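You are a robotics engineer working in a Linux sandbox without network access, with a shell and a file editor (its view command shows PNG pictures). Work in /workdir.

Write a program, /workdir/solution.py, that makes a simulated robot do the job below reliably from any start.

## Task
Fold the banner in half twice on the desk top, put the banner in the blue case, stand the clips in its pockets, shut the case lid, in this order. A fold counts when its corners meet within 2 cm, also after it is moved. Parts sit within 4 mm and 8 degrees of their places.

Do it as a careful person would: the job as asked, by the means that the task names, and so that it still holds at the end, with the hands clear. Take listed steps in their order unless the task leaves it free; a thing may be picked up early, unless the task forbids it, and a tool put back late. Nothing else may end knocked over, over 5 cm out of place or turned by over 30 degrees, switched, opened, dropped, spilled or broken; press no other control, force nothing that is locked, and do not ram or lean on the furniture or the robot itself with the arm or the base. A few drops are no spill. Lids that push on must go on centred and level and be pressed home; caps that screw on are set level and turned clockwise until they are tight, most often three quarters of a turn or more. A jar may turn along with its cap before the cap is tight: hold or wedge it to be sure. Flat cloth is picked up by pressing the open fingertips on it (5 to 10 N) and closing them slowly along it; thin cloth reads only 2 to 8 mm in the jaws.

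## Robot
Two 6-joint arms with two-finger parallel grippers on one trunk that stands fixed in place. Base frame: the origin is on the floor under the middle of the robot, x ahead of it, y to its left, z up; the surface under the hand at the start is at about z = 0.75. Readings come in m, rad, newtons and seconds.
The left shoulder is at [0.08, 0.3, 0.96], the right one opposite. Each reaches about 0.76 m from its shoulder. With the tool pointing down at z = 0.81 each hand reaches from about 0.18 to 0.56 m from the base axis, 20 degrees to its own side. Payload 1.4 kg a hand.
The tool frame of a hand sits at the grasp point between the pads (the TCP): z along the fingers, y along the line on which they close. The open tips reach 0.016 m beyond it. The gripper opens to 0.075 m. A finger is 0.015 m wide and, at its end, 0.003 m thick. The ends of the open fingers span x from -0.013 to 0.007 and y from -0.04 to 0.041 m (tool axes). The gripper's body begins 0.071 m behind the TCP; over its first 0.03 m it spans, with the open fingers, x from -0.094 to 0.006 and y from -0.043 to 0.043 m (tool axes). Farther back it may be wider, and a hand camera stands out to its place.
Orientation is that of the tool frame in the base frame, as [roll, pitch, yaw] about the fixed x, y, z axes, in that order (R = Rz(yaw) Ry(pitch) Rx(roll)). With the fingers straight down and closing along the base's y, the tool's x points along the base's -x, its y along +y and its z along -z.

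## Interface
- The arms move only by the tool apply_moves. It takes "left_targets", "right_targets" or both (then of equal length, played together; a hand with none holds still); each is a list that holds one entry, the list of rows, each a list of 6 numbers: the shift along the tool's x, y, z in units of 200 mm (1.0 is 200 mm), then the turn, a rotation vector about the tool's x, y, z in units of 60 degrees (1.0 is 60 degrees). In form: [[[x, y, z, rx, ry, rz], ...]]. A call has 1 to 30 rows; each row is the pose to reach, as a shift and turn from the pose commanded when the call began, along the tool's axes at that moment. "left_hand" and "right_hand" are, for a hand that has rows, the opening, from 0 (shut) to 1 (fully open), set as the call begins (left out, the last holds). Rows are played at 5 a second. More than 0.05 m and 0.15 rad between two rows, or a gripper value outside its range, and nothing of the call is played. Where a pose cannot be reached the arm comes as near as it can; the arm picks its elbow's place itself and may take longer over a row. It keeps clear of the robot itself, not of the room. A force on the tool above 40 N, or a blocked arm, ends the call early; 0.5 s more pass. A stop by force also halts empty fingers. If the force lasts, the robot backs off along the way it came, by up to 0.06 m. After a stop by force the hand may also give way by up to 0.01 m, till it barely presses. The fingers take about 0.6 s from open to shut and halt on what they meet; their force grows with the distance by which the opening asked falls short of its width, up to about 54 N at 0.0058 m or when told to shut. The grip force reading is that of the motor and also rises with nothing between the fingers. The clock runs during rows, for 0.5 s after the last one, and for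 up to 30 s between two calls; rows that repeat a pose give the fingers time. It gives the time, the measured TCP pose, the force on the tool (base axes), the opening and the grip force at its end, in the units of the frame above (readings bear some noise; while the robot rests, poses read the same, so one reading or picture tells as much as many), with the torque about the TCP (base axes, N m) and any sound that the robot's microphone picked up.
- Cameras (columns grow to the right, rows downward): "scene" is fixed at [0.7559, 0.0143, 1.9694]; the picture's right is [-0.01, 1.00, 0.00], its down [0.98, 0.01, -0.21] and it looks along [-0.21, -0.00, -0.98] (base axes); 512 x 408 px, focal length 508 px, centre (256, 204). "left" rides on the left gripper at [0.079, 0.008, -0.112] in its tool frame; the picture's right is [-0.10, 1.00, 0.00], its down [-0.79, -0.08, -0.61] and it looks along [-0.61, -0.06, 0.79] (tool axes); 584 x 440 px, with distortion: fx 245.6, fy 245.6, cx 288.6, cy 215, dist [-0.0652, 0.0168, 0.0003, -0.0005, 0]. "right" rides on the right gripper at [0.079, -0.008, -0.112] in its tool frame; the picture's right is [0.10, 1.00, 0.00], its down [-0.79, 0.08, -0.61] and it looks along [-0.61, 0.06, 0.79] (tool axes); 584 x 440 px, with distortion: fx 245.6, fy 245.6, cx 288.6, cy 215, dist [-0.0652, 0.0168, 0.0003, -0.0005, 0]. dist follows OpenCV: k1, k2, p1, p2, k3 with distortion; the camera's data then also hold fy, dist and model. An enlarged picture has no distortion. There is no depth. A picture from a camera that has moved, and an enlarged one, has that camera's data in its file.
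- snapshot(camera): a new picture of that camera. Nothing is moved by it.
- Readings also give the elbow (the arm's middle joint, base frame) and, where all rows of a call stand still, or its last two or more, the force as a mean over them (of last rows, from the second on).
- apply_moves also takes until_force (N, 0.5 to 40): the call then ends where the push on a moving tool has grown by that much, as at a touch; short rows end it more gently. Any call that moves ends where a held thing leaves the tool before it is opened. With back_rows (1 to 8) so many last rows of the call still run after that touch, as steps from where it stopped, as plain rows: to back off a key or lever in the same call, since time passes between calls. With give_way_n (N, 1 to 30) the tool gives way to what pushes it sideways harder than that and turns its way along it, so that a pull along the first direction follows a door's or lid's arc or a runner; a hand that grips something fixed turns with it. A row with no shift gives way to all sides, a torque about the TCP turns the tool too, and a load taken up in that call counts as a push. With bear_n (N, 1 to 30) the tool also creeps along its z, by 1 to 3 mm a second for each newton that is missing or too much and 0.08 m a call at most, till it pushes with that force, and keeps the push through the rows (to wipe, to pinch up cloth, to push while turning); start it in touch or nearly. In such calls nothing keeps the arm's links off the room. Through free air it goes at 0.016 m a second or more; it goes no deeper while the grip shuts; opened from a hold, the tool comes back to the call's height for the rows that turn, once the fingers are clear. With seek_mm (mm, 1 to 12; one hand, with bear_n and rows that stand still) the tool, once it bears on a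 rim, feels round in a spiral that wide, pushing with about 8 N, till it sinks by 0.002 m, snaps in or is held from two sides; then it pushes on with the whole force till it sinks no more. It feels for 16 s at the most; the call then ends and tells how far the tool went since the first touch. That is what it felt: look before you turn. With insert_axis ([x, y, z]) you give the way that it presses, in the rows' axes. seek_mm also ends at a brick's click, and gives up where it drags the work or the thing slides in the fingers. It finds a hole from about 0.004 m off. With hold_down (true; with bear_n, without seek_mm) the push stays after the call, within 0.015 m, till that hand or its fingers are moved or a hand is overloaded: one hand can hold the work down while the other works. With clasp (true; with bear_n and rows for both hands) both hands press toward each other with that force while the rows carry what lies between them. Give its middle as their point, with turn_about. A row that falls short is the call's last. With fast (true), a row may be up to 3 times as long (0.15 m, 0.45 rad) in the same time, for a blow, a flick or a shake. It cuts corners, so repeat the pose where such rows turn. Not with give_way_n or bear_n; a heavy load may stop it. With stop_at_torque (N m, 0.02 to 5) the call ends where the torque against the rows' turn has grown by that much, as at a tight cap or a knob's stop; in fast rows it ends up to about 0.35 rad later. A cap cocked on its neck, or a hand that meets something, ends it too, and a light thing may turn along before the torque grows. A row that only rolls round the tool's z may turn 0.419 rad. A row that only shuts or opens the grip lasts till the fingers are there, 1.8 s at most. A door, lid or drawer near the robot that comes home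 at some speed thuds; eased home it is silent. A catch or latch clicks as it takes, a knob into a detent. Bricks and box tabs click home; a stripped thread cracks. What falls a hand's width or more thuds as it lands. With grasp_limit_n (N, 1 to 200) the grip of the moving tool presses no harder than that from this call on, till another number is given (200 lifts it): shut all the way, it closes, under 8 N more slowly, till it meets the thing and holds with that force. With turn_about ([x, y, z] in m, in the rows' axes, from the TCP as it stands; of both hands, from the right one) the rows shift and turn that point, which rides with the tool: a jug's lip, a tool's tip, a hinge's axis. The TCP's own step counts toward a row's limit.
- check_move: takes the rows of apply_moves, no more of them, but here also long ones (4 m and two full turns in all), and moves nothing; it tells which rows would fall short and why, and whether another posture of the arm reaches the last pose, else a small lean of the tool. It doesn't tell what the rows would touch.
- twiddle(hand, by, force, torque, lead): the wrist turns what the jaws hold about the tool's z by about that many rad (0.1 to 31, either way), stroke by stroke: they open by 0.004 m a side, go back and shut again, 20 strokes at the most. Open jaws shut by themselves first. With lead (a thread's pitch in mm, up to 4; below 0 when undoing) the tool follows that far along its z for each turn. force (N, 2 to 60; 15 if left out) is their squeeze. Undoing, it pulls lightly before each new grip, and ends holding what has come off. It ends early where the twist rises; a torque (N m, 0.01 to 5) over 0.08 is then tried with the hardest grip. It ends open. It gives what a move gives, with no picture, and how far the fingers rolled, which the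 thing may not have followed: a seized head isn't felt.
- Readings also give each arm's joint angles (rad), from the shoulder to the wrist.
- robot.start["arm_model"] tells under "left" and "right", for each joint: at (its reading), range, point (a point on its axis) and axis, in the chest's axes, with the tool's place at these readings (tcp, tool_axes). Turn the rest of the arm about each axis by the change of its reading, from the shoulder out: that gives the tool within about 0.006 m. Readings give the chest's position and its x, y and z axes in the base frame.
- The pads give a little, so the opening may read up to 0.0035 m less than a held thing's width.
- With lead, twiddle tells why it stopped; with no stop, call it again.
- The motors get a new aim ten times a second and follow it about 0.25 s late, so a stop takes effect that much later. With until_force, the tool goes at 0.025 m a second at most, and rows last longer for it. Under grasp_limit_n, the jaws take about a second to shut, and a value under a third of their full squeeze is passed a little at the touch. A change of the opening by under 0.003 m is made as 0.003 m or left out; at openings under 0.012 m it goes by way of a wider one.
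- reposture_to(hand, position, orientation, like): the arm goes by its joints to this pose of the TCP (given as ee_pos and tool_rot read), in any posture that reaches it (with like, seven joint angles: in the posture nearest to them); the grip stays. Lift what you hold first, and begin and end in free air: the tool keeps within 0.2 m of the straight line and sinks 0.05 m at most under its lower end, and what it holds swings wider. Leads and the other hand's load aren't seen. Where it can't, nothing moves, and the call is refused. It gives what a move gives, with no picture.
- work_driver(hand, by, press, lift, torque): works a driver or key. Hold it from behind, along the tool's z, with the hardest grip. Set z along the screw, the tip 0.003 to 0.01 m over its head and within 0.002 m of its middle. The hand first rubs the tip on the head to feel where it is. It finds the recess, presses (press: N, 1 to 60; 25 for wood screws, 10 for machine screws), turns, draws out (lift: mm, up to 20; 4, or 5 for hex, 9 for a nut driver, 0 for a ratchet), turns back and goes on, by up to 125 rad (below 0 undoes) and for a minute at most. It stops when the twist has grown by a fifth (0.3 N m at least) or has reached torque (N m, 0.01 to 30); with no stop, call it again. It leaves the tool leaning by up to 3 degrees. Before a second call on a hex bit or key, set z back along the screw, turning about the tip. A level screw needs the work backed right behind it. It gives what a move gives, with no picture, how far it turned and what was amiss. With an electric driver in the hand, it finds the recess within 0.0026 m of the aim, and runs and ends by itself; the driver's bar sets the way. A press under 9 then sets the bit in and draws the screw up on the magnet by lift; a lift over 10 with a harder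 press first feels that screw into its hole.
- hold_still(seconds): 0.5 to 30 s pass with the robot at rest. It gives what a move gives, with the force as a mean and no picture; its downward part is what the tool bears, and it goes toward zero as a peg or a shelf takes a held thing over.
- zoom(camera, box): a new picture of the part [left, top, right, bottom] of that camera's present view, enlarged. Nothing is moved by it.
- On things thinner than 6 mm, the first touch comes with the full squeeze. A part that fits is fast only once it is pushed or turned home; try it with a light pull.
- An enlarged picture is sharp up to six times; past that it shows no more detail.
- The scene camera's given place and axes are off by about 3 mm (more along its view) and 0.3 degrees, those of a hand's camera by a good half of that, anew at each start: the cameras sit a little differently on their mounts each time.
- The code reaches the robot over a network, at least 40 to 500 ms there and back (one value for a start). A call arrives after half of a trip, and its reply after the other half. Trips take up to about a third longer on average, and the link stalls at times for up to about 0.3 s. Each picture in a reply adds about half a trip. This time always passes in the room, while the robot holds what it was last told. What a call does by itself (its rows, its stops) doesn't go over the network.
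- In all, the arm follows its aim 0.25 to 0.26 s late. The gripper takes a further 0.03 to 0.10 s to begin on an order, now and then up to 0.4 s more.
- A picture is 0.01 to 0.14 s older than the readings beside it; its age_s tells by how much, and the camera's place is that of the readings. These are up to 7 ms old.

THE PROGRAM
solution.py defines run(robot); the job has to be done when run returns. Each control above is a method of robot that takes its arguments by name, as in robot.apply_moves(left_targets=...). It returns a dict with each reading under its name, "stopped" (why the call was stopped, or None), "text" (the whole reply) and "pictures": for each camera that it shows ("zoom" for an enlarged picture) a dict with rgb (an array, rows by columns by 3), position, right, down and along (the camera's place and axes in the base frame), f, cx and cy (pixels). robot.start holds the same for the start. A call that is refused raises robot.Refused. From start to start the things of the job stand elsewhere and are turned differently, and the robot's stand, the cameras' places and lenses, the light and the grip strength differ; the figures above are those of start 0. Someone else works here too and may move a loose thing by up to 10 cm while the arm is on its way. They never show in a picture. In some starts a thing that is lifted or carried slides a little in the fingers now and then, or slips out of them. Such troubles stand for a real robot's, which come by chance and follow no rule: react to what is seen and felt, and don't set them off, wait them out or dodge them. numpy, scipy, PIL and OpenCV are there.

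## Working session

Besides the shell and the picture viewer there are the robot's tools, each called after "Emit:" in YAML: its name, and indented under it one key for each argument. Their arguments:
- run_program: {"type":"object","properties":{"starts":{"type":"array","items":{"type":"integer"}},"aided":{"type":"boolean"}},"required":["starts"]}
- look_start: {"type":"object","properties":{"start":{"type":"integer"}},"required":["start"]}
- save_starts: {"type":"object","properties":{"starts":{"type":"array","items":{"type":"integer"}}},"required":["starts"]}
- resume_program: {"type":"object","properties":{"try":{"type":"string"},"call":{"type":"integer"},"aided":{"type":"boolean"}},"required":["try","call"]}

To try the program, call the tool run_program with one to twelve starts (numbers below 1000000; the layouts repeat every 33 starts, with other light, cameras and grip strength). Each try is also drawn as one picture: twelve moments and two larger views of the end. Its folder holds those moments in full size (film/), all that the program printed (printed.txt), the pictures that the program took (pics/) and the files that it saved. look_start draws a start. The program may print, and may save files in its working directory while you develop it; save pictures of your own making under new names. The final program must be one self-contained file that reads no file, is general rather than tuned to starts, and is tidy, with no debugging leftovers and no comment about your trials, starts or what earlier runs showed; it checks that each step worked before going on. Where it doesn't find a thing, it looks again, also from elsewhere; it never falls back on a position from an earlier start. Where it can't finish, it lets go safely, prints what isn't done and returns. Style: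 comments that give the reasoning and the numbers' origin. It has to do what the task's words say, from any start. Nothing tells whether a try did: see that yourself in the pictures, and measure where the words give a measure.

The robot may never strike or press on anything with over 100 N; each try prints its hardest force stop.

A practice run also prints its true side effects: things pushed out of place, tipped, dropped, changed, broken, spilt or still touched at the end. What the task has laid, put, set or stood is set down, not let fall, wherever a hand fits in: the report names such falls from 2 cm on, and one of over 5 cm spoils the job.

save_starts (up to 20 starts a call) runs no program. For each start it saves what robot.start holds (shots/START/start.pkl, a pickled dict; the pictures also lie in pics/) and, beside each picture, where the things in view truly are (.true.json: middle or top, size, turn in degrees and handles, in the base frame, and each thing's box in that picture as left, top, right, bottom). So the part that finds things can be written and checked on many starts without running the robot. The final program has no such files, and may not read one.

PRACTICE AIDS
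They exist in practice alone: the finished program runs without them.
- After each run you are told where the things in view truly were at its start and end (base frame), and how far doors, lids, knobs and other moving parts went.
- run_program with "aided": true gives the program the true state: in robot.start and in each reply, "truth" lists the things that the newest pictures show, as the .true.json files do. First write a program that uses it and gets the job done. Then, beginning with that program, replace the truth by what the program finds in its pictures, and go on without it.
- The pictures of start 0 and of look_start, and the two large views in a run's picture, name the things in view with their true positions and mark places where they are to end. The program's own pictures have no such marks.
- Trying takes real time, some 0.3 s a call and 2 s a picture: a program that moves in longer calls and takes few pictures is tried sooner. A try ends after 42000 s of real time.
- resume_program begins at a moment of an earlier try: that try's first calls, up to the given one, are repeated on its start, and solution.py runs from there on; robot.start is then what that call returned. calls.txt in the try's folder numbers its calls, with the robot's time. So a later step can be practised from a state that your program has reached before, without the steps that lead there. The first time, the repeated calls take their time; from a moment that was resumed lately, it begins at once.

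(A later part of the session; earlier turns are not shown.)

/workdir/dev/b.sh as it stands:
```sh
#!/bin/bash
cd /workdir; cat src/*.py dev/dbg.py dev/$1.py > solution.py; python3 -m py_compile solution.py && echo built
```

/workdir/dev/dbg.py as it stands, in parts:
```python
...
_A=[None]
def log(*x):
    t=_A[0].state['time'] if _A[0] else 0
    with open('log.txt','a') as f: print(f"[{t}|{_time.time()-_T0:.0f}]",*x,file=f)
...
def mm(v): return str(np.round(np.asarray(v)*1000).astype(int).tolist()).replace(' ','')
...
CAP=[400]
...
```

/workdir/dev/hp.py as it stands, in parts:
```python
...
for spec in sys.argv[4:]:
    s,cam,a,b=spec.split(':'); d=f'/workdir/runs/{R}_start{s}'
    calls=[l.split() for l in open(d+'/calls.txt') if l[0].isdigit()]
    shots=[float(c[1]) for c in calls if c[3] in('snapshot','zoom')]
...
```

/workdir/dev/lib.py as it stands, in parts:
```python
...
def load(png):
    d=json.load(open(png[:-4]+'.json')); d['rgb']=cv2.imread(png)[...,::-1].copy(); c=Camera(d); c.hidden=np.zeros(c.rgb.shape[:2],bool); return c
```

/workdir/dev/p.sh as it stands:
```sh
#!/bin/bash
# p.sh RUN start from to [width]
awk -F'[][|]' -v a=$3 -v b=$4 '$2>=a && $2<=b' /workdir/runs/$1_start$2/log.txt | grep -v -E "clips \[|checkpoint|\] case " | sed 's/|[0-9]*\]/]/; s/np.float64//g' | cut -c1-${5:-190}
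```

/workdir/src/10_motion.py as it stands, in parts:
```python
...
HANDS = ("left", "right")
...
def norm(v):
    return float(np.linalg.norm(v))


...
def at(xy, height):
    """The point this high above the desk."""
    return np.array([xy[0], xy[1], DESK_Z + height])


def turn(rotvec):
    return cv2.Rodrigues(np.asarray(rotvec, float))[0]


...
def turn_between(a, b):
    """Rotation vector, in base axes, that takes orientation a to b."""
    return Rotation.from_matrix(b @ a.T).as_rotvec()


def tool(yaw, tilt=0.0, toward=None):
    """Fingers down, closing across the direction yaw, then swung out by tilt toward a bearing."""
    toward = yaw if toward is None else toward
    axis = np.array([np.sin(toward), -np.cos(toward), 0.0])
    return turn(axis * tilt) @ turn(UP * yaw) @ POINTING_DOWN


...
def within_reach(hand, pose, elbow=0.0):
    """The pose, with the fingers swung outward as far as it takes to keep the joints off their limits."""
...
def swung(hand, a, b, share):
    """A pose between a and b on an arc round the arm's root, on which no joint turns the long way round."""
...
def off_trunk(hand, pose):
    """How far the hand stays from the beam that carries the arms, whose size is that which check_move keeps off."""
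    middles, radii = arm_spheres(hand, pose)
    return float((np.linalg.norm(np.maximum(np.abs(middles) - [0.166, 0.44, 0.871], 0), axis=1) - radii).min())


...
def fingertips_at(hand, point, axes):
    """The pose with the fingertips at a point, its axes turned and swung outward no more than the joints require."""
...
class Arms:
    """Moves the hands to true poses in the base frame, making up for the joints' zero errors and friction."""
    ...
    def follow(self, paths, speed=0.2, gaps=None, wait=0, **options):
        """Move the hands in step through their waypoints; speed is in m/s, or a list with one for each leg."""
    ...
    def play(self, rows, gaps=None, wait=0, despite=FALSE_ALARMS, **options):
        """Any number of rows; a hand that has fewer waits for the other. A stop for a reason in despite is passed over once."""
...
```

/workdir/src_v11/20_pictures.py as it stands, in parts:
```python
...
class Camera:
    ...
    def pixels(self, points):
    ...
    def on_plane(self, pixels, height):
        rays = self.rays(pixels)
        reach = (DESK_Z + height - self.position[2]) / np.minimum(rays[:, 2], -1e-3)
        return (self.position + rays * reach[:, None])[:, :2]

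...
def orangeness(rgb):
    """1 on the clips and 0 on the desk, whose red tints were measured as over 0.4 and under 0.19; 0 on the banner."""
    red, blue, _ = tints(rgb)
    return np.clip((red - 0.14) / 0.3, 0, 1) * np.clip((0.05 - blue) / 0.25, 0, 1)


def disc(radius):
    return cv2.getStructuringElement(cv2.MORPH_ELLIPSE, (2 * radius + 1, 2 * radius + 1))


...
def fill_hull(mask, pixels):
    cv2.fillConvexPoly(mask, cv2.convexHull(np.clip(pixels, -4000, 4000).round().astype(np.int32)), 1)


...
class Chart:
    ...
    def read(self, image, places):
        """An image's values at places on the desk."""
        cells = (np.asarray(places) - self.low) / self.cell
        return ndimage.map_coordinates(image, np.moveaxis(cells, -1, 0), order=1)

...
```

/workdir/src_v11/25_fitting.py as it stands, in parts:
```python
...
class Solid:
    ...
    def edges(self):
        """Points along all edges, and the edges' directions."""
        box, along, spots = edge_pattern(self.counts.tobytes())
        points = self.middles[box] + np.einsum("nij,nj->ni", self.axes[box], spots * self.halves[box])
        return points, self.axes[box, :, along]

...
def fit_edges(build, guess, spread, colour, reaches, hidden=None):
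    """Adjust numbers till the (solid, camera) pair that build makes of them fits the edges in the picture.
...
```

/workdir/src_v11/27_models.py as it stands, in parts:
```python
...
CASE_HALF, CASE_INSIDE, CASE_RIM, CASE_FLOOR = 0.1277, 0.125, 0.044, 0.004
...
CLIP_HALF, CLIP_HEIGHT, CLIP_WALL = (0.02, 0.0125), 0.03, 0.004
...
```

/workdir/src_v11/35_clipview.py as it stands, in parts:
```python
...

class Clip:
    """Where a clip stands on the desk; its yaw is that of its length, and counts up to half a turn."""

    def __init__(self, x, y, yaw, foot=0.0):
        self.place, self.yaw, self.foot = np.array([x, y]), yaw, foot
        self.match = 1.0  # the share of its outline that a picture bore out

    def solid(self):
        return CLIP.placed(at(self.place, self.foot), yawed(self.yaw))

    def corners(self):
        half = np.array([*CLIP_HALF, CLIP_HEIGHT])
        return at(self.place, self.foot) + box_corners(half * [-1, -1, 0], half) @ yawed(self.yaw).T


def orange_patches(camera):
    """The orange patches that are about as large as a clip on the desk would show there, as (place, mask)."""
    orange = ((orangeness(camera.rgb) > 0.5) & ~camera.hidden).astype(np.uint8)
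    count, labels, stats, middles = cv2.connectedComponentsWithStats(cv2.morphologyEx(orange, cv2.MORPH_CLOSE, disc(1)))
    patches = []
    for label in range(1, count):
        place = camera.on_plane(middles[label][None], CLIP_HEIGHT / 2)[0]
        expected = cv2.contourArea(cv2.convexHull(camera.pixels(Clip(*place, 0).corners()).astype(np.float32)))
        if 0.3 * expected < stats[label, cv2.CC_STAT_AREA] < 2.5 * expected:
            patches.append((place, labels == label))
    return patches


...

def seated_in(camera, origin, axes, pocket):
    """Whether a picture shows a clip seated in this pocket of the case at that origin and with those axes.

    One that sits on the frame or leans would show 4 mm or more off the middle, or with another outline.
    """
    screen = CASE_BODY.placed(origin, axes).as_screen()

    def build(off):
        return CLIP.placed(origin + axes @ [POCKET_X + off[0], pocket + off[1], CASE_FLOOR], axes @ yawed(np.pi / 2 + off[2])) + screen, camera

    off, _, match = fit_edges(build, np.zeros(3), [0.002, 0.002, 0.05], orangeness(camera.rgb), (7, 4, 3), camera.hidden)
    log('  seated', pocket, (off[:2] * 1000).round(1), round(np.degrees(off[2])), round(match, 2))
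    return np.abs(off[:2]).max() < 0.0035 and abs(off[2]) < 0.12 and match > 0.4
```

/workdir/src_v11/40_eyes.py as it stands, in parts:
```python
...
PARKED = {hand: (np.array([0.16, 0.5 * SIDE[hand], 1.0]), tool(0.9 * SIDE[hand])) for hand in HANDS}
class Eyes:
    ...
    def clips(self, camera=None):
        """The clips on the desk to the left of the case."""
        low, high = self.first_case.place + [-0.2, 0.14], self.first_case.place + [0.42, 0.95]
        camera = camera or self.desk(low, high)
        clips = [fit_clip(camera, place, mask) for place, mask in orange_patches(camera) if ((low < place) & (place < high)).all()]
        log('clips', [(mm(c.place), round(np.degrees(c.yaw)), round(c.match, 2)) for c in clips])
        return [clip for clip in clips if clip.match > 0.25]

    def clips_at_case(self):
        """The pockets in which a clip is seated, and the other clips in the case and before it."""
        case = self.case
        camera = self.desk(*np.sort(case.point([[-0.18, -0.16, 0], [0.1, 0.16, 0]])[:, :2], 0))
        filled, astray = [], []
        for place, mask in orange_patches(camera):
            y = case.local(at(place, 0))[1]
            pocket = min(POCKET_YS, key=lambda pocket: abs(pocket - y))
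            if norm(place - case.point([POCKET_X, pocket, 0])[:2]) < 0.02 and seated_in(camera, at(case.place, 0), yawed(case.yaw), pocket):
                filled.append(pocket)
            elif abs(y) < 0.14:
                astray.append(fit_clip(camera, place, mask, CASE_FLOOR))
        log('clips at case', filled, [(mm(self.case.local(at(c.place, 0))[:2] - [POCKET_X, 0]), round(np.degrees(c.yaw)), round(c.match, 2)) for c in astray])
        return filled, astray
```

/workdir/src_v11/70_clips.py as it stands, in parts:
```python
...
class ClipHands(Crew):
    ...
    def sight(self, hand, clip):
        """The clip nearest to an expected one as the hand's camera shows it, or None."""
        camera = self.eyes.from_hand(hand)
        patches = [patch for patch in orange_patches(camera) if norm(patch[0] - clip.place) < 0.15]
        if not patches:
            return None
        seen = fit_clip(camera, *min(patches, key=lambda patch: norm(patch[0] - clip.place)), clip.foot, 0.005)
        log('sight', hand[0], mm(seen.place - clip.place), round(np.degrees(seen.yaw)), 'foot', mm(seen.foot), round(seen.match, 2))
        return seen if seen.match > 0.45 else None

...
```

View /workdir/v/a.png

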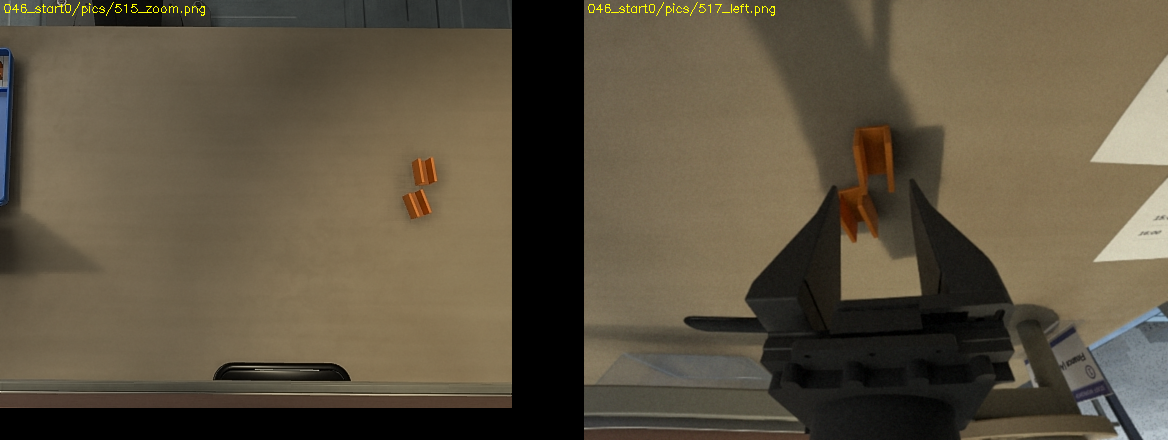

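```bash
cd /workdir; grep -H "sight" runs/0{24,30,31,46}_start*/log.txt | awk '$NF<0.7' | sed 's/runs.//; s/.log.txt//' | cut -c1-100 | head -40; echo; grep -H "clips \[" runs/0{24,30,31,46}_start*/log.txt | sed 's/np.float64//g' | grep -E "\(0\.[0-6][0-9]?\)" | sed 's/runs.//; s/.log.txt//' | cut -c1-190 | head -20; echo; grep -H "STOP" runs/0{24,30,31,46}_start*/log.txt | grep -c "left the tool"; cat src/25_fitting.py | sed -n 60,132p
```

```text
030_start13:[49.8|142] sight l [-40,49] 151 foot 15 0.34
030_start24:[72.3|248] sight l [16,-1] 31 foot 17 0.69
031_start0:[378.4|2529] sight l [20,6] -7 foot -6 0.23
031_start0:[385.2|2549] sight l [25,9] -10 foot -17 0.25
031_start0:[391.8|2566] sight l [25,9] -10 foot -17 0.25
031_start0:[398.3|2584] sight l [22,8] -7 foot -9 0.22
031_start0:[404.9|2602] sight l [5,6] 34 foot 1 0.53
031_start16:[476.7|3233] sight l [4,-2] -4 foot 7 0.49
031_start4:[49.8|163] sight l [33,1] 186 foot -6 0.57
046_start0:[757.5|5810] sight l [11,-7] 153 foot 24 0.27
046_start0:[764.9|5831] sight l [7,-7] 152 foot 24 0.28
046_start0:[772.2|5853] sight l [2,-7] 155 foot 18 0.23
046_start0:[779.6|5875] sight l [10,-7] 153 foot 24 0.31
046_start0:[787.0|5896] sight l [8,-7] 153 foot 24 0.3
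046_start0:[794.3|5917] sight l [14,-5] 157 foot 24 0.3
046_start1:[787.8|6454] sight l [7,6] 48 foot 0 0.63

024_start10:[30.6|77] clips [('[529,292]', 2, (0.58)), ('[422,421]', 60, (0.99)), ('[528,388]', 101, (0.99)), ('[556,463]', 48, (0.96))]
024_start10:[49.3|127] clips [('[529,292]', 2, (0.58)), ('[528,388]', 101, (0.98)), ('[350,519]', 38, (1.0)), ('[556,464]', 48, (0.93))]
024_start10:[74.1|194] clips [('[529,292]', 2, (0.58)), ('[462,462]', 102, (0.99)), ('[350,519]', 38, (1.0)), ('[409,517]', 31, (1.0))]
024_start10:[97.7|347] clips [('[350,519]', 38, (1.0)), ('[409,517]', 31, (1.0)), ('[483,528]', 28, (0.41))]
024_start10:[104.0|361] clips [('[364,533]', 164, (0.28)), ('[446,486]', 168, (0.21)), ('[493,532]', 124, (0.85))]
024_start10:[109.7|375] clips [('[357,534]', 38, (1.0)), ('[415,530]', 31, (0.97)), ('[499,544]', 27, (0.4))]
030_start0:[86.8|287] clips [('[301,462]', 35, (1.0)), ('[373,465]', 119, (1.0)), ('[534,482]', 159, (0.12))]
030_start0:[92.6|304] clips [('[305,464]', 33, (0.99)), ('[379,466]', 118, (1.0)), ('[531,480]', 136, (0.33))]
030_start0:[97.8|319] clips [('[308,472]', 34, (1.0)), ('[382,473]', 117, (0.99)), ('[531,492]', 177, (0.36))]
030_start16:[407.0|3382] clips [('[281,235]', 21, (1.0)), ('[401,229]', 56, (0.44)), ('[460,282]', -3, (0.99))]

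191

def look_up(image, pixels):
    pixels = pixels.astype(np.float32)
    return cv2.remap(image, pixels[..., 0], pixels[..., 1], cv2.INTER_CUBIC, borderMode=cv2.BORDER_REPLICATE)


class EdgeMatch:
    """Where the colour edges of a solid show in a picture, searched across the places where they are expected."""

    def __init__(self, solid, camera, colour, reach, hidden=None):
        points, directions = solid.edges()
        pixels = camera.pixels(points)
        normals = camera.pixels(points + 1e-3 * directions) - pixels
        normals = normals[:, ::-1] * [-1, 1] / (np.linalg.norm(normals, axis=1, keepdims=True) + 1e-9)
        inside = ((pixels > 3) & (pixels < np.array(colour.shape[::-1]) - 4)).all(1)
        inside &= (points - camera.position) @ camera.axes[:, 2] > 0.03
        if hidden is not None:
            inside &= look_up(hidden.astype(np.float32), pixels[None])[0] < 0.5
        index = np.flatnonzero(inside)
        index = index[solid.trace(camera.position, points[index] - camera.position)[1] > 0.998]
        self.index, self.expected = index[:0], 0
        if len(index) == 0:
            return
        sides = [solid.trace(camera.position, camera.rays(pixels[index] + step * normals[index]))[0] for step in (0.2, -0.2)]
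        rise = sides[0] - sides[1]
        index, normals = index[rise != 0], (normals[index] * rise[:, None])[rise != 0]
        self.expected = len(index)
        if len(index) == 0:
            return
        # Of the steps toward the thing's colour, the nearest clear one is taken.
        steps = np.arange(-reach - 1.5, reach + 1.6, 0.5)
        profile = look_up(colour, pixels[index, None] + steps[None, :, None] * normals[:, None])
        gain, steps = profile[:, 6:] - profile[:, :-6], steps[3:-3]
        best = (gain * (1 - 0.5 * np.abs(steps) / reach)).argmax(1)
        spots = pixels[index] + steps[best, None] * normals
        # Blur mixes the two sides' colours linearly, so their shares give the edge to a fraction of a pixel.
        steps = np.arange(-2.5, 2.6, 0.5)
        mix = look_up(camera.rgb.astype(np.float32), spots[:, None] + steps[None, :, None] * normals[:, None])
        contrast = mix[:, -1] - mix[:, 0]
        share = np.einsum("nsc,nc->ns", mix - mix[:, :1], contrast) / ((contrast**2).sum(1, keepdims=True) + 1)
        spots += (2.5 - 0.5 * (np.clip(share, 0, 1).sum(1) - 0.5))[:, None] * normals
        clear = gain[np.arange(len(best)), best] > 0.35
        if hidden is not None:
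            clear &= look_up(hidden.astype(np.float32), spots[None])[0] < 0.5
        self.index, self.spots, self.normals = index[clear], spots[clear], normals[clear]

    def misfit(self, points, camera):
        if len(self.index) == 0:
            return np.zeros(0)
        return ((camera.pixels(points[self.index]) - self.spots) * self.normals).sum(1)


def fit_edges(build, guess, spread, colour, reaches, hidden=None):
    """Adjust numbers till the (solid, camera) pair that build makes of them fits the edges in the picture.

    spread tells how far off each guess may be. Returns the numbers, their covariance,
    and the share of the expected edges that were found in their place.
    """
    guess, spread = np.array(guess, float), np.array(spread, float)
    change = np.zeros(len(guess))

    def misfit(change):
        solid, camera = build(guess + change * spread)
        return match.misfit(solid.edges()[0], camera)

    for reach in reaches:
        match = EdgeMatch(*build(guess + change * spread), colour, reach, hidden)
        best = least_squares(lambda c: np.append(misfit(c), 0.5 * c), change, bounds=(-5, 5),
                             loss="cauchy", f_scale=max(0.5, reach / 5), max_nfev=10)
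        change = best.x
    # Neighbouring edge points err alike, so each counts as if it were off by two pixels.
    covariance = np.linalg.inv(best.jac.T @ best.jac / 2**2 + np.eye(len(guess))) * np.outer(spread, spread)
    return guess + change * spread, covariance, (np.abs(misfit(change)) < 1.5).sum() / max(match.expected, 12)
```

```bash
cd /workdir; cat dev/lib.py dev/c1.py; for f in runs/046_start*/log.txt runs/031_start*/log.txt; do awk -v f=$f '/ pick /{p=1;t=$0} /put |seat/{p=0} /STOP/{if(p)print f,$0}' $f; done | cut -c1-200
```

```text
import glob,json,pickle,os,sys
exec(''.join(open(f).read() for f in sorted(glob.glob('/workdir/src/*.py')))+open('/workdir/dev/dbg.py').read())
np.set_printoptions(precision=4,suppress=True,linewidth=200)
def log(*x): print(*x)
def load(png):
    d=json.load(open(png[:-4]+'.json')); d['rgb']=cv2.imread(png)[...,::-1].copy(); c=Camera(d); c.hidden=np.zeros(c.rgb.shape[:2],bool); return c
exec(open('/workdir/dev/lib.py').read())
import types
class FakeRobot:
    def __init__(s,start): s.start=start
def setup(run,n):
    st=pickle.load(open(f'shots/{n}/start.pkl','rb'))
    r=FakeRobot(st); a=Arms(r); e=Eyes(r,a)
    mount={}
    for h in HANDS:
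        c=Camera(st['pictures'][h]); p,R=a.reading(h); mount[h]=(R.T@(c.position-p),R.T@c.axes)
    def use(png,gap=0.0):
        d=json.load(open(png[:-4]+'.json')); d['rgb']=cv2.imread(png)[...,::-1].copy()
        h=png[:-4].split('_')[-1]
        if h in HANDS:
            c=Camera(d); R=c.axes@mount[h][1].T; U,_,V=np.linalg.svd(R); R=U@V; p=c.position-R@mount[h][0]
            a.state=dict(a.state); a.state[h+'_ee_pos']=p; a.state[h+'_tool_rot']=Rotation.from_matrix(R).as_euler('xyz'); a.state[h+'_finger_gap']=gap
        r.snapshot=lambda camera:{'pictures':{camera:d}}
        r.zoom=lambda camera,box:{'pictures':{'zoom':d}}
        return h
    e._behind_arms=lambda cam,hands:np.zeros(cam.rgb.shape[:2],bool)
    return a,e,use,sorted(glob.glob(f'runs/{run}_start{n}/pics/*.png'))
def truth(n):
    T=json.load(open(f'shots/{n}/pics/000_scene.true.json')); return T if isinstance(T,list) else T['things']
if __name__=='__main__':
    n=int(sys.argv[1]); a,e,use,P=setup('046',n); print([os.path.basename(p)[:-4] for p in P[:24]]); print(truth(n))
    st=pickle.load(open(f'shots/{n}/start.pkl','rb')); print(st['pictures']['left']['position'], json.load(open(P[0][:-4]+'.json'))['position'])
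```

```bash
cd /workdir; python3 - <<'E'
import re
p='src/35_clipview.py'; s=open(p).read()
a=s.index('def orange_patches'); b=s.index('def seated_in')
s=s[:a]+'''def place_of(camera, mask):
    """About where a clip stands that shows as this patch."""
    return camera.on_plane(np.argwhere(mask).mean(0)[None, ::-1], CLIP_HEIGHT / 2)[0]


def orange_patches(camera):
    """The orange patches that are as large as one to three clips on the desk would show there, as (place, mask)."""
    orange = ((orangeness(camera.rgb) > 0.5) & ~camera.hidden).astype(np.uint8)
    count, labels, stats, middles = cv2.connectedComponentsWithStats(cv2.morphologyEx(orange, cv2.MORPH_CLOSE, disc(1)))
    patches = []
    for label in range(1, count):
        place = camera.on_plane(middles[label][None], CLIP_HEIGHT / 2)[0]
        expected = cv2.contourArea(cv2.convexHull(camera.pixels(Clip(*place, 0).corners()).astype(np.float32)))
        if 0.3 * expected < stats[label, cv2.CC_STAT_AREA] < 3.5 * expected:
            patches.append((place, labels == label))
    return patches


def fit_clip(camera, mask, foot=0.0, foot_doubt=0.001):
    """The clip that shows as this patch."""
    def overlap(yaw):
        drawn = np.zeros(mask.shape, np.uint8)
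        fill_hull(drawn, camera.pixels(Clip(*place, yaw).corners()))
        return (mask & (drawn > 0)).sum() / (mask | (drawn > 0)).sum()

    def fitted(yaw):
        numbers, _, match = fit_edges(lambda v: (Clip(*v).solid(), camera), [*place, yaw, foot], [0.01, 0.01, 0.3, foot_doubt],
                                      orangeness(camera.rgb), (max(3, size / 6), max(3, size / 12), 3), camera.hidden)
        return Clip(*numbers, match)

    place, size = place_of(camera, mask), np.sqrt(mask.sum())
    yaw = max(np.arange(0, np.pi, np.pi / 12), key=overlap)
    clip = fitted(yaw)
    return clip if clip.match > CLEAR else max([clip] + [fitted(yaw + k * np.pi / 4) for k in (1, 2, 3)], key=lambda clip: clip.match)


def fit_clips(camera, mask, *foot):
    """The clip that shows as this patch, or the two or three that stand so close that they run together in it."""
    spots = np.argwhere(mask)
    off = spots - spots.mean(0)
    order = np.argsort(off @ np.linalg.svd(off, full_matrices=False)[2][0])
    clips = []
    for count in (1, 2, 3):
        for part in np.array_split(spots[order], count):
            piece = np.zeros_like(mask)
            piece[tuple(part.T)] = True
            clips.append(fit_clip(camera, piece, *foot))
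        if max(clip.match for clip in clips) > CLEAR:
            break
    clips.sort(key=lambda clip: -clip.match)
    return [clip for rank, clip in enumerate(clips) if (rank == 0 or clip.match > 0.5)
            and all(norm(clip.place - better.place) > 2 * CLIP_HALF[1] for better in clips[:rank] if better.match > 0.5)]


'''+s[b:]
s=s.replace('''    def __init__(self, x, y, yaw, foot=0.0):
        self.place, self.yaw, self.foot = np.array([x, y]), yaw, foot
        self.match = 1.0  # the share of its outline that a picture bore out
''','''    def __init__(self, x, y, yaw, foot=0.0, match=1.0):
        self.place, self.yaw, self.foot = np.array([x, y]), yaw, foot
        self.match = match  # the share of its outline that a picture bore out
''')
s=s.replace('''-----


class Clip:''','''-----

CLEAR = 0.75  # a clip that stands free bears out over 0.9 of its outline, a wrong fit under 0.6


class Clip:''')
open(p,'w').write(s)
p='src/40_eyes.py'; s=open(p).read()
s=s.replace("clips = [fit_clip(camera, place, mask) for place, mask in orange_patches(camera) if ((low < place) & (place < high)).all()]",
"clips = [clip for place, mask in orange_patches(camera) if ((low < place) & (place < high)).all() for clip in fit_clips(camera, mask)]")
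s=s.replace("astray.append(fit_clip(camera, place, mask, CASE_FLOOR))","astray.append(fit_clip(camera, mask, CASE_FLOOR))")
open(p,'w').write(s)
p='src/70_clips.py'; s=open(p).read()
s=s.replace("""        seen = fit_clip(camera, *min(patches, key=lambda patch: norm(patch[0] - clip.place)), clip.foot, 0.005)
""","""        _, mask = min(patches, key=lambda patch: norm(patch[0] - clip.place))
        seen = min(fit_clips(camera, mask, clip.foot, 0.005), key=lambda seen: norm(seen.place - clip.place))
""")
open(p,'w').write(s)
E
cat > dev/c6.py <<'E'
exec(open('/workdir/dev/lib.py').read())
import time
def pic_at(R,s,t,cam):
    d=f'/workdir/runs/{R}_start{s}'
    calls=[l.split() for l in open(d+'/calls.txt') if l[0].isdigit()]
    shots=[float(c[1]) for c in calls if c[3] in('snapshot','zoom')]
    fs=sorted([f for f in glob.glob(d+'/pics/*.png') if not os.path.basename(f).startswith('000')],key=lambda f:int(os.path.basename(f).split('_')[0]))
    return [f for f,tt in zip(fs,shots) if abs(tt-t)<1.5 and cam in os.path.basename(f)]
if __name__=='__main__':
  ims=[]
  for R,s,t,cam in [('046',0,757.5,'left'),('046',0,794.3,'left'),('046',1,787.8,'left'),('031',0,378.4,'left'),('031',0,404.9,'left'),('031',16,476.7,'left'),('031',4,49.8,'left'),('030',13,49.8,'left'),('030',24,72.3,'left'),('030',0,86.8,'zoom'),('024',10,97.7,'zoom'),('030',16,407,'zoom')]:
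    fs=pic_at(R,s,t,cam)
    if not fs: print('none',R,s); continue
    f=fs[0 if cam=='left' else -1]
    if cam=='zoom': f=max(fs,key=lambda f:(orangeness(load(f).rgb)>.5).sum())
    c=load(f); t0=time.time(); im=c.rgb[...,::-1].copy(); out=[]; us=[]
    for place,mask in orange_patches(c):
        if not(.1<place[0]<.9 and -.2<place[1]<.9): continue
        for k in fit_clips(c,mask,0,0.005 if cam=='left' else .001):
            out.append((mm(k.place),round(np.degrees(k.yaw)),round(float(k.match),2)))
            for u in c.pixels(k.solid().edges()[0]): cv2.circle(im,(int(round(u[0])),int(round(u[1]))),0,(0,255,0),-1)
            us.append(c.pixels(at(k.place,0)))
    print(R,s,out,round(time.time()-t0,1))
    u=np.clip(np.mean(us,0) if us else [290,200],100,[im.shape[1]-100,im.shape[0]-100]).astype(int)
    ims.append(cv2.resize(im[u[1]-100:u[1]+100,u[0]-100:u[0]+100],(330,330),interpolation=cv2.INTER_CUBIC))
  ims+=[ims[0]*0]*(-len(ims)%4)
  cv2.imwrite('v/a.png',np.vstack([np.hstack(ims[k:k+4]) for k in range(0,len(ims),4)]))
E
python3 dev/c6.py
```

```text
046 0 [('[565,473]', 17, 0.95), ('[508,492]', 4, 0.94)] 0.2
046 0 [('[508,491]', 4, 0.94), ('[566,473]', 15, 0.85)] 0.2
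046 1 [('[425,484]', 22, 0.99), ('[371,445]', 46, 0.94)] 0.2
031 0 [('[298,461]', 33, 0.93)] 0.1
031 0 [('[298,460]', 33, 0.98)] 0.1
031 16 [('[409,284]', -4, 0.96), ('[468,287]', 178, 0.88)] 0.3
031 4 [('[378,265]', 188, 0.95), ('[453,302]', 4, 0.97), ('[507,134]', 185, 0.93)] 0.1
030 13 [('[308,651]', 132, 0.87), ('[438,601]', 64, 0.88)] 0.3
030 24 [('[588,511]', 32, 0.69)] 0.8
030 0 [('[300,462]', 35, 1.0), ('[373,465]', 119, 1.0), ('[509,489]', 5, 1.0), ('[563,473]', 19, 1.0)] 0.2
024 10 [('[355,527]', 38, 1.0), ('[415,525]', 31, 1.0), ('[497,533]', 119, 0.67)] 0.7
030 16 [('[289,240]', 21, 1.0), ('[405,283]', -3, 0.94), ('[407,238]', 47, 0.9), ('[467,290]', -1, 1.0)] 0.2
```

View /workdir/v/a.png

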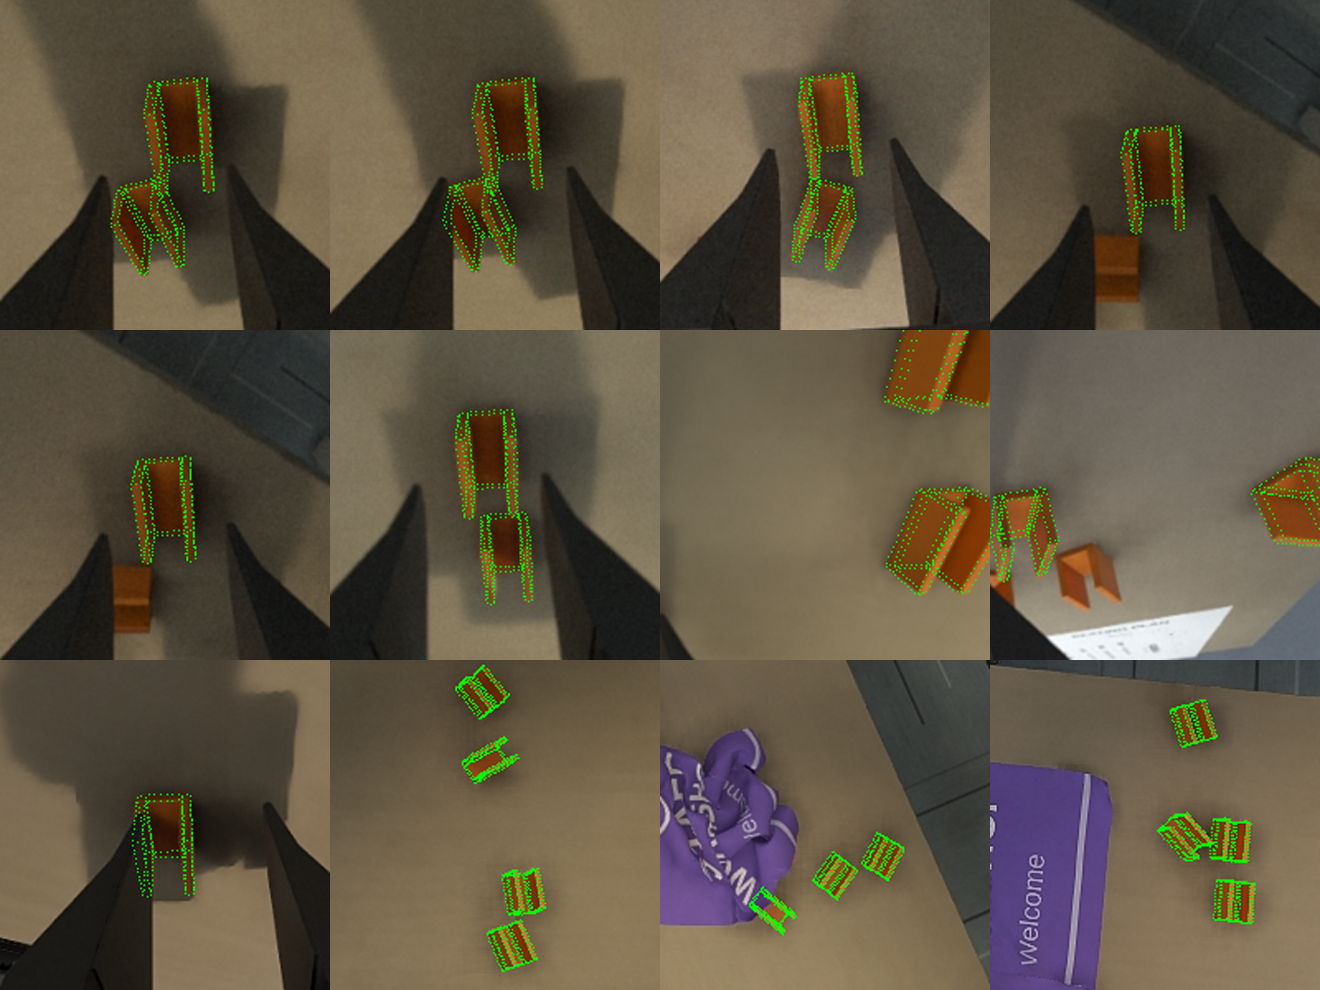

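```bash
cd /workdir; dev/p.sh 046 2 470 545 420; echo; grep -H "robot's body\|meet the" runs/046_start*/log.txt | cut -c1-330 | head -20
```

```text
[486.5] sheet [267,136] 0.06 w 415 d [255,254,253,254,254] ext [257,418] corners [('2', 94), ('2', 91)] A 0.105
[486.5]   TRUE 1:[-8,214,1] 2:[-11,-201,1] 0:[209,218,3] 3:[207,-194,7]
[486.5] plan ([('[403,350]', 93, 0), ('[429,-61]', 93, 0)], '[350,152]') 1.4
[507.4] pinch l [403,350] ang 180 yaw 93 tilt 0.0 askew 90  press -1,-1,3 shut 6,-5,3 up 1,-1,26 gap 0.0022
[507.4] pinch r [429,-61] ang 180 yaw 93 tilt 0.0 askew 90  press 0,0,3 shut -3,1,3 up -1,-2,23 gap 0.0022
[515.2]    still [[52,211,-91],[-7,218,-122],[-13,-194,-138],[9,-188,-133]] span 374
[515.2] TEXT 294 left hand out of reach, approached as far as the arm can: row 4 (row 4: the arm would meet the robot's body; short by 0.009 m and 0.035 rad)
[517.7] TEXT 295 left hand out of reach, approached as far as the arm can: row 1 (row 1: the arm would meet the robot's body; short by 0.014 m and 0.035 rad)
[531.0] FOLD1 not laid
[531.0] sheet [322,73] 0.15 w 302 d [156,144,145,145,129] ext [165,355] corners [('0', 134), ('0', 95)] A 0.044
[531.0] ROUND diagonal False

runs/046_start2/log.txt:[515.2|4603] TEXT 294 left hand out of reach, approached as far as the arm can: row 4 (row 4: the arm would meet the robot's body; short by 0.009 m and 0.035 rad)
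runs/046_start2/log.txt:[517.7|4612] TEXT 295 left hand out of reach, approached as far as the arm can: row 1 (row 1: the arm would meet the robot's body; short by 0.014 m and 0.035 rad)
runs/046_start2/log.txt:[789.6|6998] TEXT 448 left hand out of reach, approached as far as the arm can: row 4 (row 4: the arm would meet the robot's body; short by 0.008 m and 0.035 rad)
runs/046_start2/log.txt:[791.8|7010] TEXT 449 left hand out of reach, approached as far as the arm can: row 1 (row 1: the arm would meet the robot's body; short by 0.013 m and 0.035 rad)
```

```bash
cd /workdir; for s in 2 11 24; do echo == $s; grep -E "ROUND|FOLD|plan|lane|STOP|TEXT|Stopped|Trace" runs/046_start$s/log.txt | grep -v "left the tool" | sed 's/|[0-9]*\]/]/; s/np.float64//g' | cut -c1-200; done; grep -n "check_move" dev/*.py | head
```

```text
== 2
[47.5] ROUND diagonal False
[61.3] STOP row 1 (left hand): FORCE 40 N (the readings are from after the stop) ([0.2843, 0.2022, 0.7672], [-0.5, -0.7, 2.1], [0.42, 0.5, 0.0, 2.17, 0.58, 1.58, 0.03], 1, [0.0, 0.0, 0.0, 0.0, 0.0, 0.
[70.9] ROUND diagonal False
[135.1] ROUND diagonal False
[264.5] lane [265,190] 0.0 cost 0.3
[312.3] lane [265,152] 0.0 cost 1.0
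[339.0] ROUND turn True
[362.3] lane [265,152] 0.0 cost 1.0
[386.8] ROUND turn False
[410.1] lane [265,152] 0.0 cost 1.0
[436.4] ROUND turn True
[459.7] lane [265,152] 0.0 cost 1.0
[486.5] plan ([('[403,350]', 93, 0), ('[429,-61]', 93, 0)], '[350,152]') 1.4
[515.2] TEXT 294 left hand out of reach, approached as far as the arm can: row 4 (row 4: the arm would meet the robot's body; short by 0.009 m and 0.035 rad)
[517.7] TEXT 295 left hand out of reach, approached as far as the arm can: row 1 (row 1: the arm would meet the robot's body; short by 0.014 m and 0.035 rad)
[531.0] FOLD1 not laid
[531.0] ROUND diagonal False
[585.4] lane [265,205] 0.0 cost 0.3
[635.8] lane [265,152] 0.0 cost 0.9
[662.4] ROUND turn False
[686.2] lane [265,152] 0.0 cost 1.0
[712.9] ROUND turn True
[736.5] lane [265,152] 0.0 cost 1.0
[761.8] plan ([('[399,362]', 91, 0), ('[411,-49]', 92, 0)], '[350,152]') 1.4
[789.6] TEXT 448 left hand out of reach, approached as far as the arm can: row 4 (row 4: the arm would meet the robot's body; short by 0.008 m and 0.035 rad)
[791.8] TEXT 449 left hand out of reach, approached as far as the arm can: row 1 (row 1: the arm would meet the robot's body; short by 0.013 m and 0.035 rad)
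== 11
[57.4] STOP row 3 (left hand): FORCE 40 N (the readings are from after the stop) ([0.5514, 0.3591, 0.7665], [-7.7, -0.5, -4.5], [-0.12, 1.34, 0.0, 0.52, 1.24, 1.57, 0.04], 3, [-0.01, -0.04, 0.09, 0.0,
[85.7] ROUND diagonal False
[157.1] lane [265,196] 0.0 cost 0.3
[191.9] lane [265,156] 0.0 cost 0.9
[212.9] ROUND turn True
[230.1] lane [265,186] 0.0 cost 1.2
[251.2] ROUND turn False
[268.5] lane [265,186] 0.0 cost 1.2
[288.3] ROUND turn True
[305.5] lane [265,186] 0.0 cost 1.2
[325.5] ROUND turn True
[343.4] lane [265,186] 0.0 cost 1.2
[363.7] ROUND turn True
[380.6] lane [265,186] 0.0 cost 1.2
[400.3] ROUND turn True
[417.4] lane [265,186] 0.0 cost 1.2
[437.0] ROUND diagonal True
[549.3] lane [265,199] 0.0 cost 0.3
[589.7] lane [265,186] 0.0 cost 1.0
[610.9] ROUND turn False
[628.7] lane [265,186] 0.0 cost 1.2
[649.1] ROUND turn False
[666.4] lane [265,186] 0.0 cost 1.2
[687.2] ROUND turn False
[704.9] lane [265,156] 0.0 cost 1.1
[724.9] ROUND turn True
[742.0] lane [265,186] 0.0 cost 1.2
[761.9] ROUND turn True
[778.9] lane [265,186] 0.0 cost 1.2
[798.7] ROUND turn True
== 24
[82.9] ROUND diagonal False
[102.3] ROUND diagonal False
[235.1] lane [265,260] 0.0 cost 1.3
[258.7] ROUND diagonal False
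dev/e16.py:25:            t=robot.check_move(**{h+'_targets':rows_for(a,h,R)})['text']; m+=1
```

```bash
cd /workdir; sed -n 1,40p dev/e16.py; dev/p.sh 046 11 205 440 200 | grep -E "sheet|TRUE|ROUND|pinch" | cut -c1-170 | head -40
```

```text
def rows_for(a,h,poses):
    o,A=a.sent[h]
    return [[(A.T@(p-o)/.2).tolist()+(A.T@turn_between(A,r)/(np.pi/3)).tolist() for p,r in poses]]
def main(robot):
    n=which(robot); a=Arms(robot); _A[0]=a; rng=np.random.default_rng(n); CAP[0]=1e9
    gap=.06 if n%2 else 0.; D=[]; t0=_time.time()
    a.follow({k:[(a.aim[k][0]+[0,0,0.04],a.aim[k][1]),PARKED[k]] for k in HANDS},speed=0.4,gaps={h:gap for h in HANDS})
    def rnd(h,p):
        o=outward(h,p); yaw=o+rng.uniform(-1.8,1.8); t=abs(rng.normal(0,.35))
        return fingertips_at(h,p,tool(yaw,t,[yaw,o,yaw+np.pi,rng.uniform(-3,3)][rng.integers(4)]))
    k=n//2
    while _time.time()-t0<280:
        k+=1; g=HANDS[k%2]; h=OTHER[g]
        while True:
            P=rnd(g,np.array([rng.uniform(.33,.48),rng.uniform(-.12,.15)+.05*SIDE[g],rng.uniform(.87,.9) if rng.random()<.75 else rng.uniform(.9,1.15)]))
            if joint_room(g,*P)>.1 and off_trunk(g,P)>.06: break
        a.play_all({g:[within_reach(g,swung(g,a.aim[g],P,s)) for s in np.linspace(0,1,10)[1:]]},wait=2); P=a.reading(g); m=0
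        while m<25:
            d=np.append(heading(rng.uniform(-.4,np.pi+.4)),0)*rng.uniform(.12,.4)*SIDE[h]
            end=rnd(h,fingertips(P)+d)
            if joint_room(h,*end)<.1 or off_trunk(h,end)<.04 or not -.04<between_arms({g:P,h:end})<-.005: continue
            out=unit(unit(d)+[0,SIDE[h],0])*.112
            R=[(end[0]+out*s,end[1]) for s in np.linspace(1,0,29)]
            if joint_room(h,*R[0])<.06 or between_arms({g:P,h:R[0]})<.04: continue
            t=robot.check_move(**{h+'_targets':rows_for(a,h,R)})['text']; m+=1
            D.append((h,R,P,t,gap))
        a.play_all({g:[within_reach(g,swung(g,a.aim[g],PARKED[g],s)) for s in np.linspace(0,1,10)[1:]]})
    _pickle.dump(D,open('D.pkl','wb')); log(len(D))
[212.9] sheet [347,146] -0.01 w 413 d [236,237,236,237,238] ext [241,415] corners [('3', 92), ('3', 91)] A 0.097
[212.9]   TRUE 0:[-1,208,1] 3:[1,-204,1] 1:[199,194,2] 2:[179,-193,14]
[212.9] ROUND turn True
[225.6] pinch l [391,352] ang 180 yaw 88 tilt 0.0 askew 90  press 3,0,-5 shut 2,2,-5 up -1,1,25 gap 0.002
[225.6] pinch r [388,-60] ang 180 yaw 91 tilt 0.0 askew 90  press 0,-1,3 shut -3,1,3 up -0,-0,22 gap 0.002
[251.2] sheet [294,216] -0.14 w 407 d [231,236,238,239,247] ext [251,415] corners [('3', 95), ('0', 94)] A 0.097
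[251.2]   TRUE 1:[-1,207,1] 2:[-2,-204,1] 0:[171,202,5] 3:[212,-203,1]
[251.2] ROUND turn False
[264.2] pinch l [365,412] ang 180 yaw 83 tilt 0.0 askew 90  press 2,-0,-4 shut 1,2,-4 up -0,1,26 gap 0.002
[264.2] pinch r [307,8] ang 180 yaw 82 tilt 0.0 askew 90  press 1,-1,4 shut -5,-2,4 up 1,-0,21 gap 0.002
[288.3] sheet [301,232] -0.18 w 415 d [219,223,232,235,251] ext [257,420] corners [('3', 92), ('1', 91)] A 0.094
[288.3]   TRUE 0:[-1,208,4] 3:[-2,-205,1] 1:[139,181,2] 2:[219,-212,5]
[288.3] ROUND turn True
[301.1] pinch l [379,427] ang 180 yaw 77 tilt 0.0 askew 90  press -2,1,-4 shut -3,0,-4 up 0,-1,24 gap 0.002
[301.1] pinch r [306,21] ang 180 yaw 81 tilt 0.0 askew 90  press -2,2,4 shut 3,2,4 up -1,2,21 gap 0.002
[325.5] sheet [304,223] -0.2 w 410 d [214,220,233,238,252] ext [255,415] corners [('3', 95), ('1', 92)] A 0.094
[325.5]   TRUE 1:[-1,208,1] 2:[-2,-203,1] 0:[143,201,6] 3:[217,-201,1]
[325.5] ROUND turn True
[338.2] pinch l [387,418] ang 180 yaw 81 tilt 0.0 askew 90  press 1,1,-4 shut -1,1,-5 up -1,0,25 gap 0.002
[338.2] pinch r [305,15] ang 180 yaw 80 tilt 0.0 askew 90  press 1,-3,4 shut -2,-2,4 up 1,-1,21 gap 0.002
[363.7] sheet [301,229] -0.19 w 413 d [217,222,233,239,253] ext [260,419] corners [('3', 94), ('1', 92)] A 0.095
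[363.7]   TRUE 0:[-1,210,1] 3:[-3,-206,1] 1:[134,189,3] 2:[221,-210,1]
[363.7] ROUND turn True
[376.1] pinch l [382,424] ang 180 yaw 80 tilt 0.0 askew 90  press -2,1,-4 shut -3,-0,-4 up -1,-2,25 gap 0.002
[376.1] pinch r [303,18] ang 180 yaw 79 tilt 0.0 askew 90  press -1,3,5 shut 2,2,4 up -1,3,21 gap 0.002
[400.3] sheet [303,221] -0.18 w 414 d [216,222,235,240,248] ext [252,416] corners [('2', 94), ('1', 91)] A 0.095
[400.3]   TRUE 1:[-2,209,1] 2:[-3,-205,1] 0:[146,203,6] 3:[213,-201,1]
[400.3] ROUND turn True
[412.8] pinch l [381,418] ang 180 yaw 81 tilt 0.0 askew 90  press -2,1,-4 shut -0,0,-5 up 3,1,26 gap 0.002
[412.8] pinch r [307,11] ang 180 yaw 83 tilt 0.0 askew 90  press -1,1,4 shut 2,1,4 up -1,1,22 gap 0.002
[437.0] sheet [304,225] -0.18 w 414 d [215,220,230,238,248] ext [254,418] corners [('4', 93), ('1', 92)] A 0.094
[437.0]   TRUE 0:[-1,208,1] 3:[-2,-206,1] 1:[134,189,2] 2:[217,-209,1]
[437.0] ROUND diagonal True
```

```bash
cd /workdir; cat > dev/e28.py <<'E'
def rows_for(a,h,poses):
    o,A=a.sent[h]
    return [[(A.T@(p-o)/.2).tolist()+(A.T@turn_between(A,r)/(np.pi/3)).tolist() for p,r in poses]]
def main(robot):
    a=Arms(robot); _A[0]=a; CAP[0]=200
    a.follow({k:[(a.aim[k][0]+[0,0,0.04],a.aim[k][1]),PARKED[k]] for k in HANDS},speed=0.4,gaps={h:0 for h in HANDS})
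    for h,y,yaw,tilt in (('left',.335,90,0),('right',-.035,90,0),('left',.2,90,-.3),('right',.05,90,.45),('left',.335,-90,0)):
        def P(x,ht,lean): return fingertips_at(h,at([x,y],ht),turn([0,lean,0])@tool(np.radians(yaw),tilt))
        a.play({h:[within_reach(h,swung(h,a.aim[h],P(.26,.25,0),s)) for s in np.linspace(0,1,10)[1:]]},wait=2)
        xs=np.linspace(.262,.15,29)
        for lean in (0,.26,.5):
            out=[]
            for ht in (.06,.075,.09,.105,.12,.135,.15):
                R=[P(x,ht,lean) for x in xs]
                t=robot.r.check_move(**{h+'_targets':rows_for(a,h,R)})['text']
                m=_re.search(r'rows? (\d+)',t)
                if ht==.06 and lean==0: log(t[:500])
                k=int(m[1])-1 if m and 'short' in t else None
                out.append(None if k is None else (round(xs[k]*1000),round(1000*off_trunk(h,R[k]))))
            log(h,y,yaw,tilt,lean,out)
        a.play({h:[within_reach(h,swung(h,a.aim[h],PARKED[h],s)) for s in np.linspace(0,1,10)[1:]]},wait=2)
E
dev/b.sh e28
```

```text
built
```

Emit:
run_program:
  starts: [2]
  aided: true

```text
start 2: the program ran to its end; ended at 75 s after 116 calls; force stops 0; side effects: none; picture: runs/047_start2/film.png
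truly, at the start (base frame, m): banner middle [0.403, 0.177, 0.772], its own corners [[0.264, 0.204, 0.766], [0.35, 0.17, 0.751], [0.477, 0.211, 0.751], [0.357, 0.166, 0.805]], 22% lying open; desk top top [0.485, 0.06, 0.75], turned -90.0 degrees; banner case top [0.416, -0.265, 0.754], turned -90.0 degrees; orange banner clip middle [0.333, 0.458, 0.765], turned 155.0 degrees; orange banner clip middle [0.248, 0.49, 0.765], turned 132.0 degrees; orange banner clip middle [0.393, 0.419, 0.765], turned -73.0 degrees; orange banner clip middle [0.65, 0.471, 0.765], turned 80.0 degrees; case lid middle [0.551, -0.265, 0.924], turned to 105.0 degrees (shut 0.0, open 105.0); blue case middle [0.385, -0.265, 0.772], turned -90.0 degrees; sheet of paper middle [0.37, 0.872, 0.75], its own corners [[0.483, 1.015, 0.75], [0.273, 1.026, 0.75], [0.257, 0.729, 0.75], [0.467, 0.718, 0.75]], 100% lying open; sheet of paper middle [0.455, 0.903, 0.751], its own corners [[0.61, 0.809, 0.75], [0.596, 1.018, 0.75], [0.3, 0.997, 0.751], [0.314, 0.788, 0.751]], 100% lying open
truly, at the end (base frame, m): banner middle [0.403, 0.177, 0.772], its own corners [[0.264, 0.204, 0.766], [0.35, 0.17, 0.751], [0.477, 0.211, 0.751], [0.357, 0.166, 0.805]], 22% lying open; desk top top [0.485, 0.06, 0.75], turned -90.0 degrees; banner case top [0.416, -0.265, 0.754], turned -90.0 degrees; orange banner clip middle [0.333, 0.458, 0.765], turned 155.0 degrees; orange banner clip middle [0.248, 0.49, 0.765], turned 132.0 degrees; orange banner clip middle [0.393, 0.419, 0.765], turned -73.0 degrees; orange banner clip middle [0.65, 0.471, 0.765], turned 80.0 degrees; case lid middle [0.551, -0.265, 0.924], turned to 105.0 degrees (shut 0.0, open 105.0); blue case middle [0.385, -0.265, 0.772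], turned -90.0 degrees; place card middle [0.3, -0.79, 0.751], turned -85.0 degrees
truly, parts that move: case lid turns from 0 (shut) to 105 (open) degrees: 105 at the start, 105 to 105 on the way, 105 at the end
```

```bash
cd /workdir; cat $(ls -d runs/*_start2 | tail -1)/log.txt | cut -c1-600
```

```text
[5.2|20] left hand would fall short: row 23, 24, 25, 26, 27, 28, 29 (row 23: the arm would meet the robot's body; short by 0.004 m and 0.0 rad; no clear posture reaches the last pose from here)
[5.2|28] left 0.335 90 0 0 [(174, -22), (166, -22), (162, -12), (162, -12), (158, -1), (154, 14), None]
[5.2|39] left 0.335 90 0 0.26 [(162, -22), (162, -15), (162, -12), (162, -10), None, None, None]
[5.2|48] left 0.335 90 0 0.5 [(162, -22), (162, -12), (162, -12), (162, -5), None, None, None]
[19.6|65] right hand would fall short: row 23, 24, 25, 26, 27, 28, 29 (row 23: the arm would meet the robot's body; short by 0.004 m and 0.0 rad; no clear posture reaches the last pose from here)
[19.6|72] right -0.035 90 0 0 [(174, -22), (166, -22), (166, -12), (162, -12), None, None, None]
[19.6|78] right -0.035 90 0 0.26 [(162, -22), (162, -15), (162, -12), (162, -10), None, None, None]
[19.6|85] right -0.035 90 0 0.5 [(162, -22), (162, -12), (162, -12), (162, -5), None, None, None]
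[34.2|97] left hand would fall short: row 24, 25, 26, 27, 28, 29 (row 24: the arm would meet the robot's body; short by 0.005 m and 0.017 rad; no clear posture reaches the last pose from here)
[34.2|103] left 0.2 90 -0.3 0 [(170, -26), (166, -22), (162, -15), (162, -12), None, None, None]
[34.2|109] left 0.2 90 -0.3 0.26 [(162, -22), (162, -22), (162, -12), (162, -11), None, None, None]
[34.2|116] left 0.2 90 -0.3 0.5 [(162, -21), (162, -18), (162, -12), (162, -7), None, None, None]
[48.8|129] right hand would fall short: row 22, 23, 24, 25, 26, 27, 28, 29 (row 22: the arm would meet the robot's body; short by 0.004 m and 0.0 rad; no clear posture reaches the last pose from here)
[48.8|135] right 0.05 90 0.45 0 [(178, -22), (170, -18), (166, -12), (162, -12), None, None, None]
[48.8|141] right 0.05 90 0.45 0.26 [(166, -22), (162, -12), (162, -12), (162, -10), None, None, None]
[48.8|148] right 0.05 90 0.45 0.5 [(162, -22), (162, -12), (162, -12), (162, -5), None, None, None]
[63.3|160] left hand would fall short: row 23, 24, 25, 26, 27, 28, 29 (row 23: the arm would meet the robot's body; short by 0.004 m and 0.0 rad; no clear posture reaches the last pose from here)
[63.3|166] left 0.335 -90 0 0 [(174, -22), (166, -22), (162, -12), (166, -12), (162, -1), (162, 14), (154, 29)]
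[63.3|172] left 0.335 -90 0 0.26 [(162, -22), (162, -15), (162, -12), (162, -10), None, None, None]
[63.3|179] left 0.335 -90 0 0.5 [(162, -22), (162, -12), (162, -12), (162, -5), None, None, None]
```

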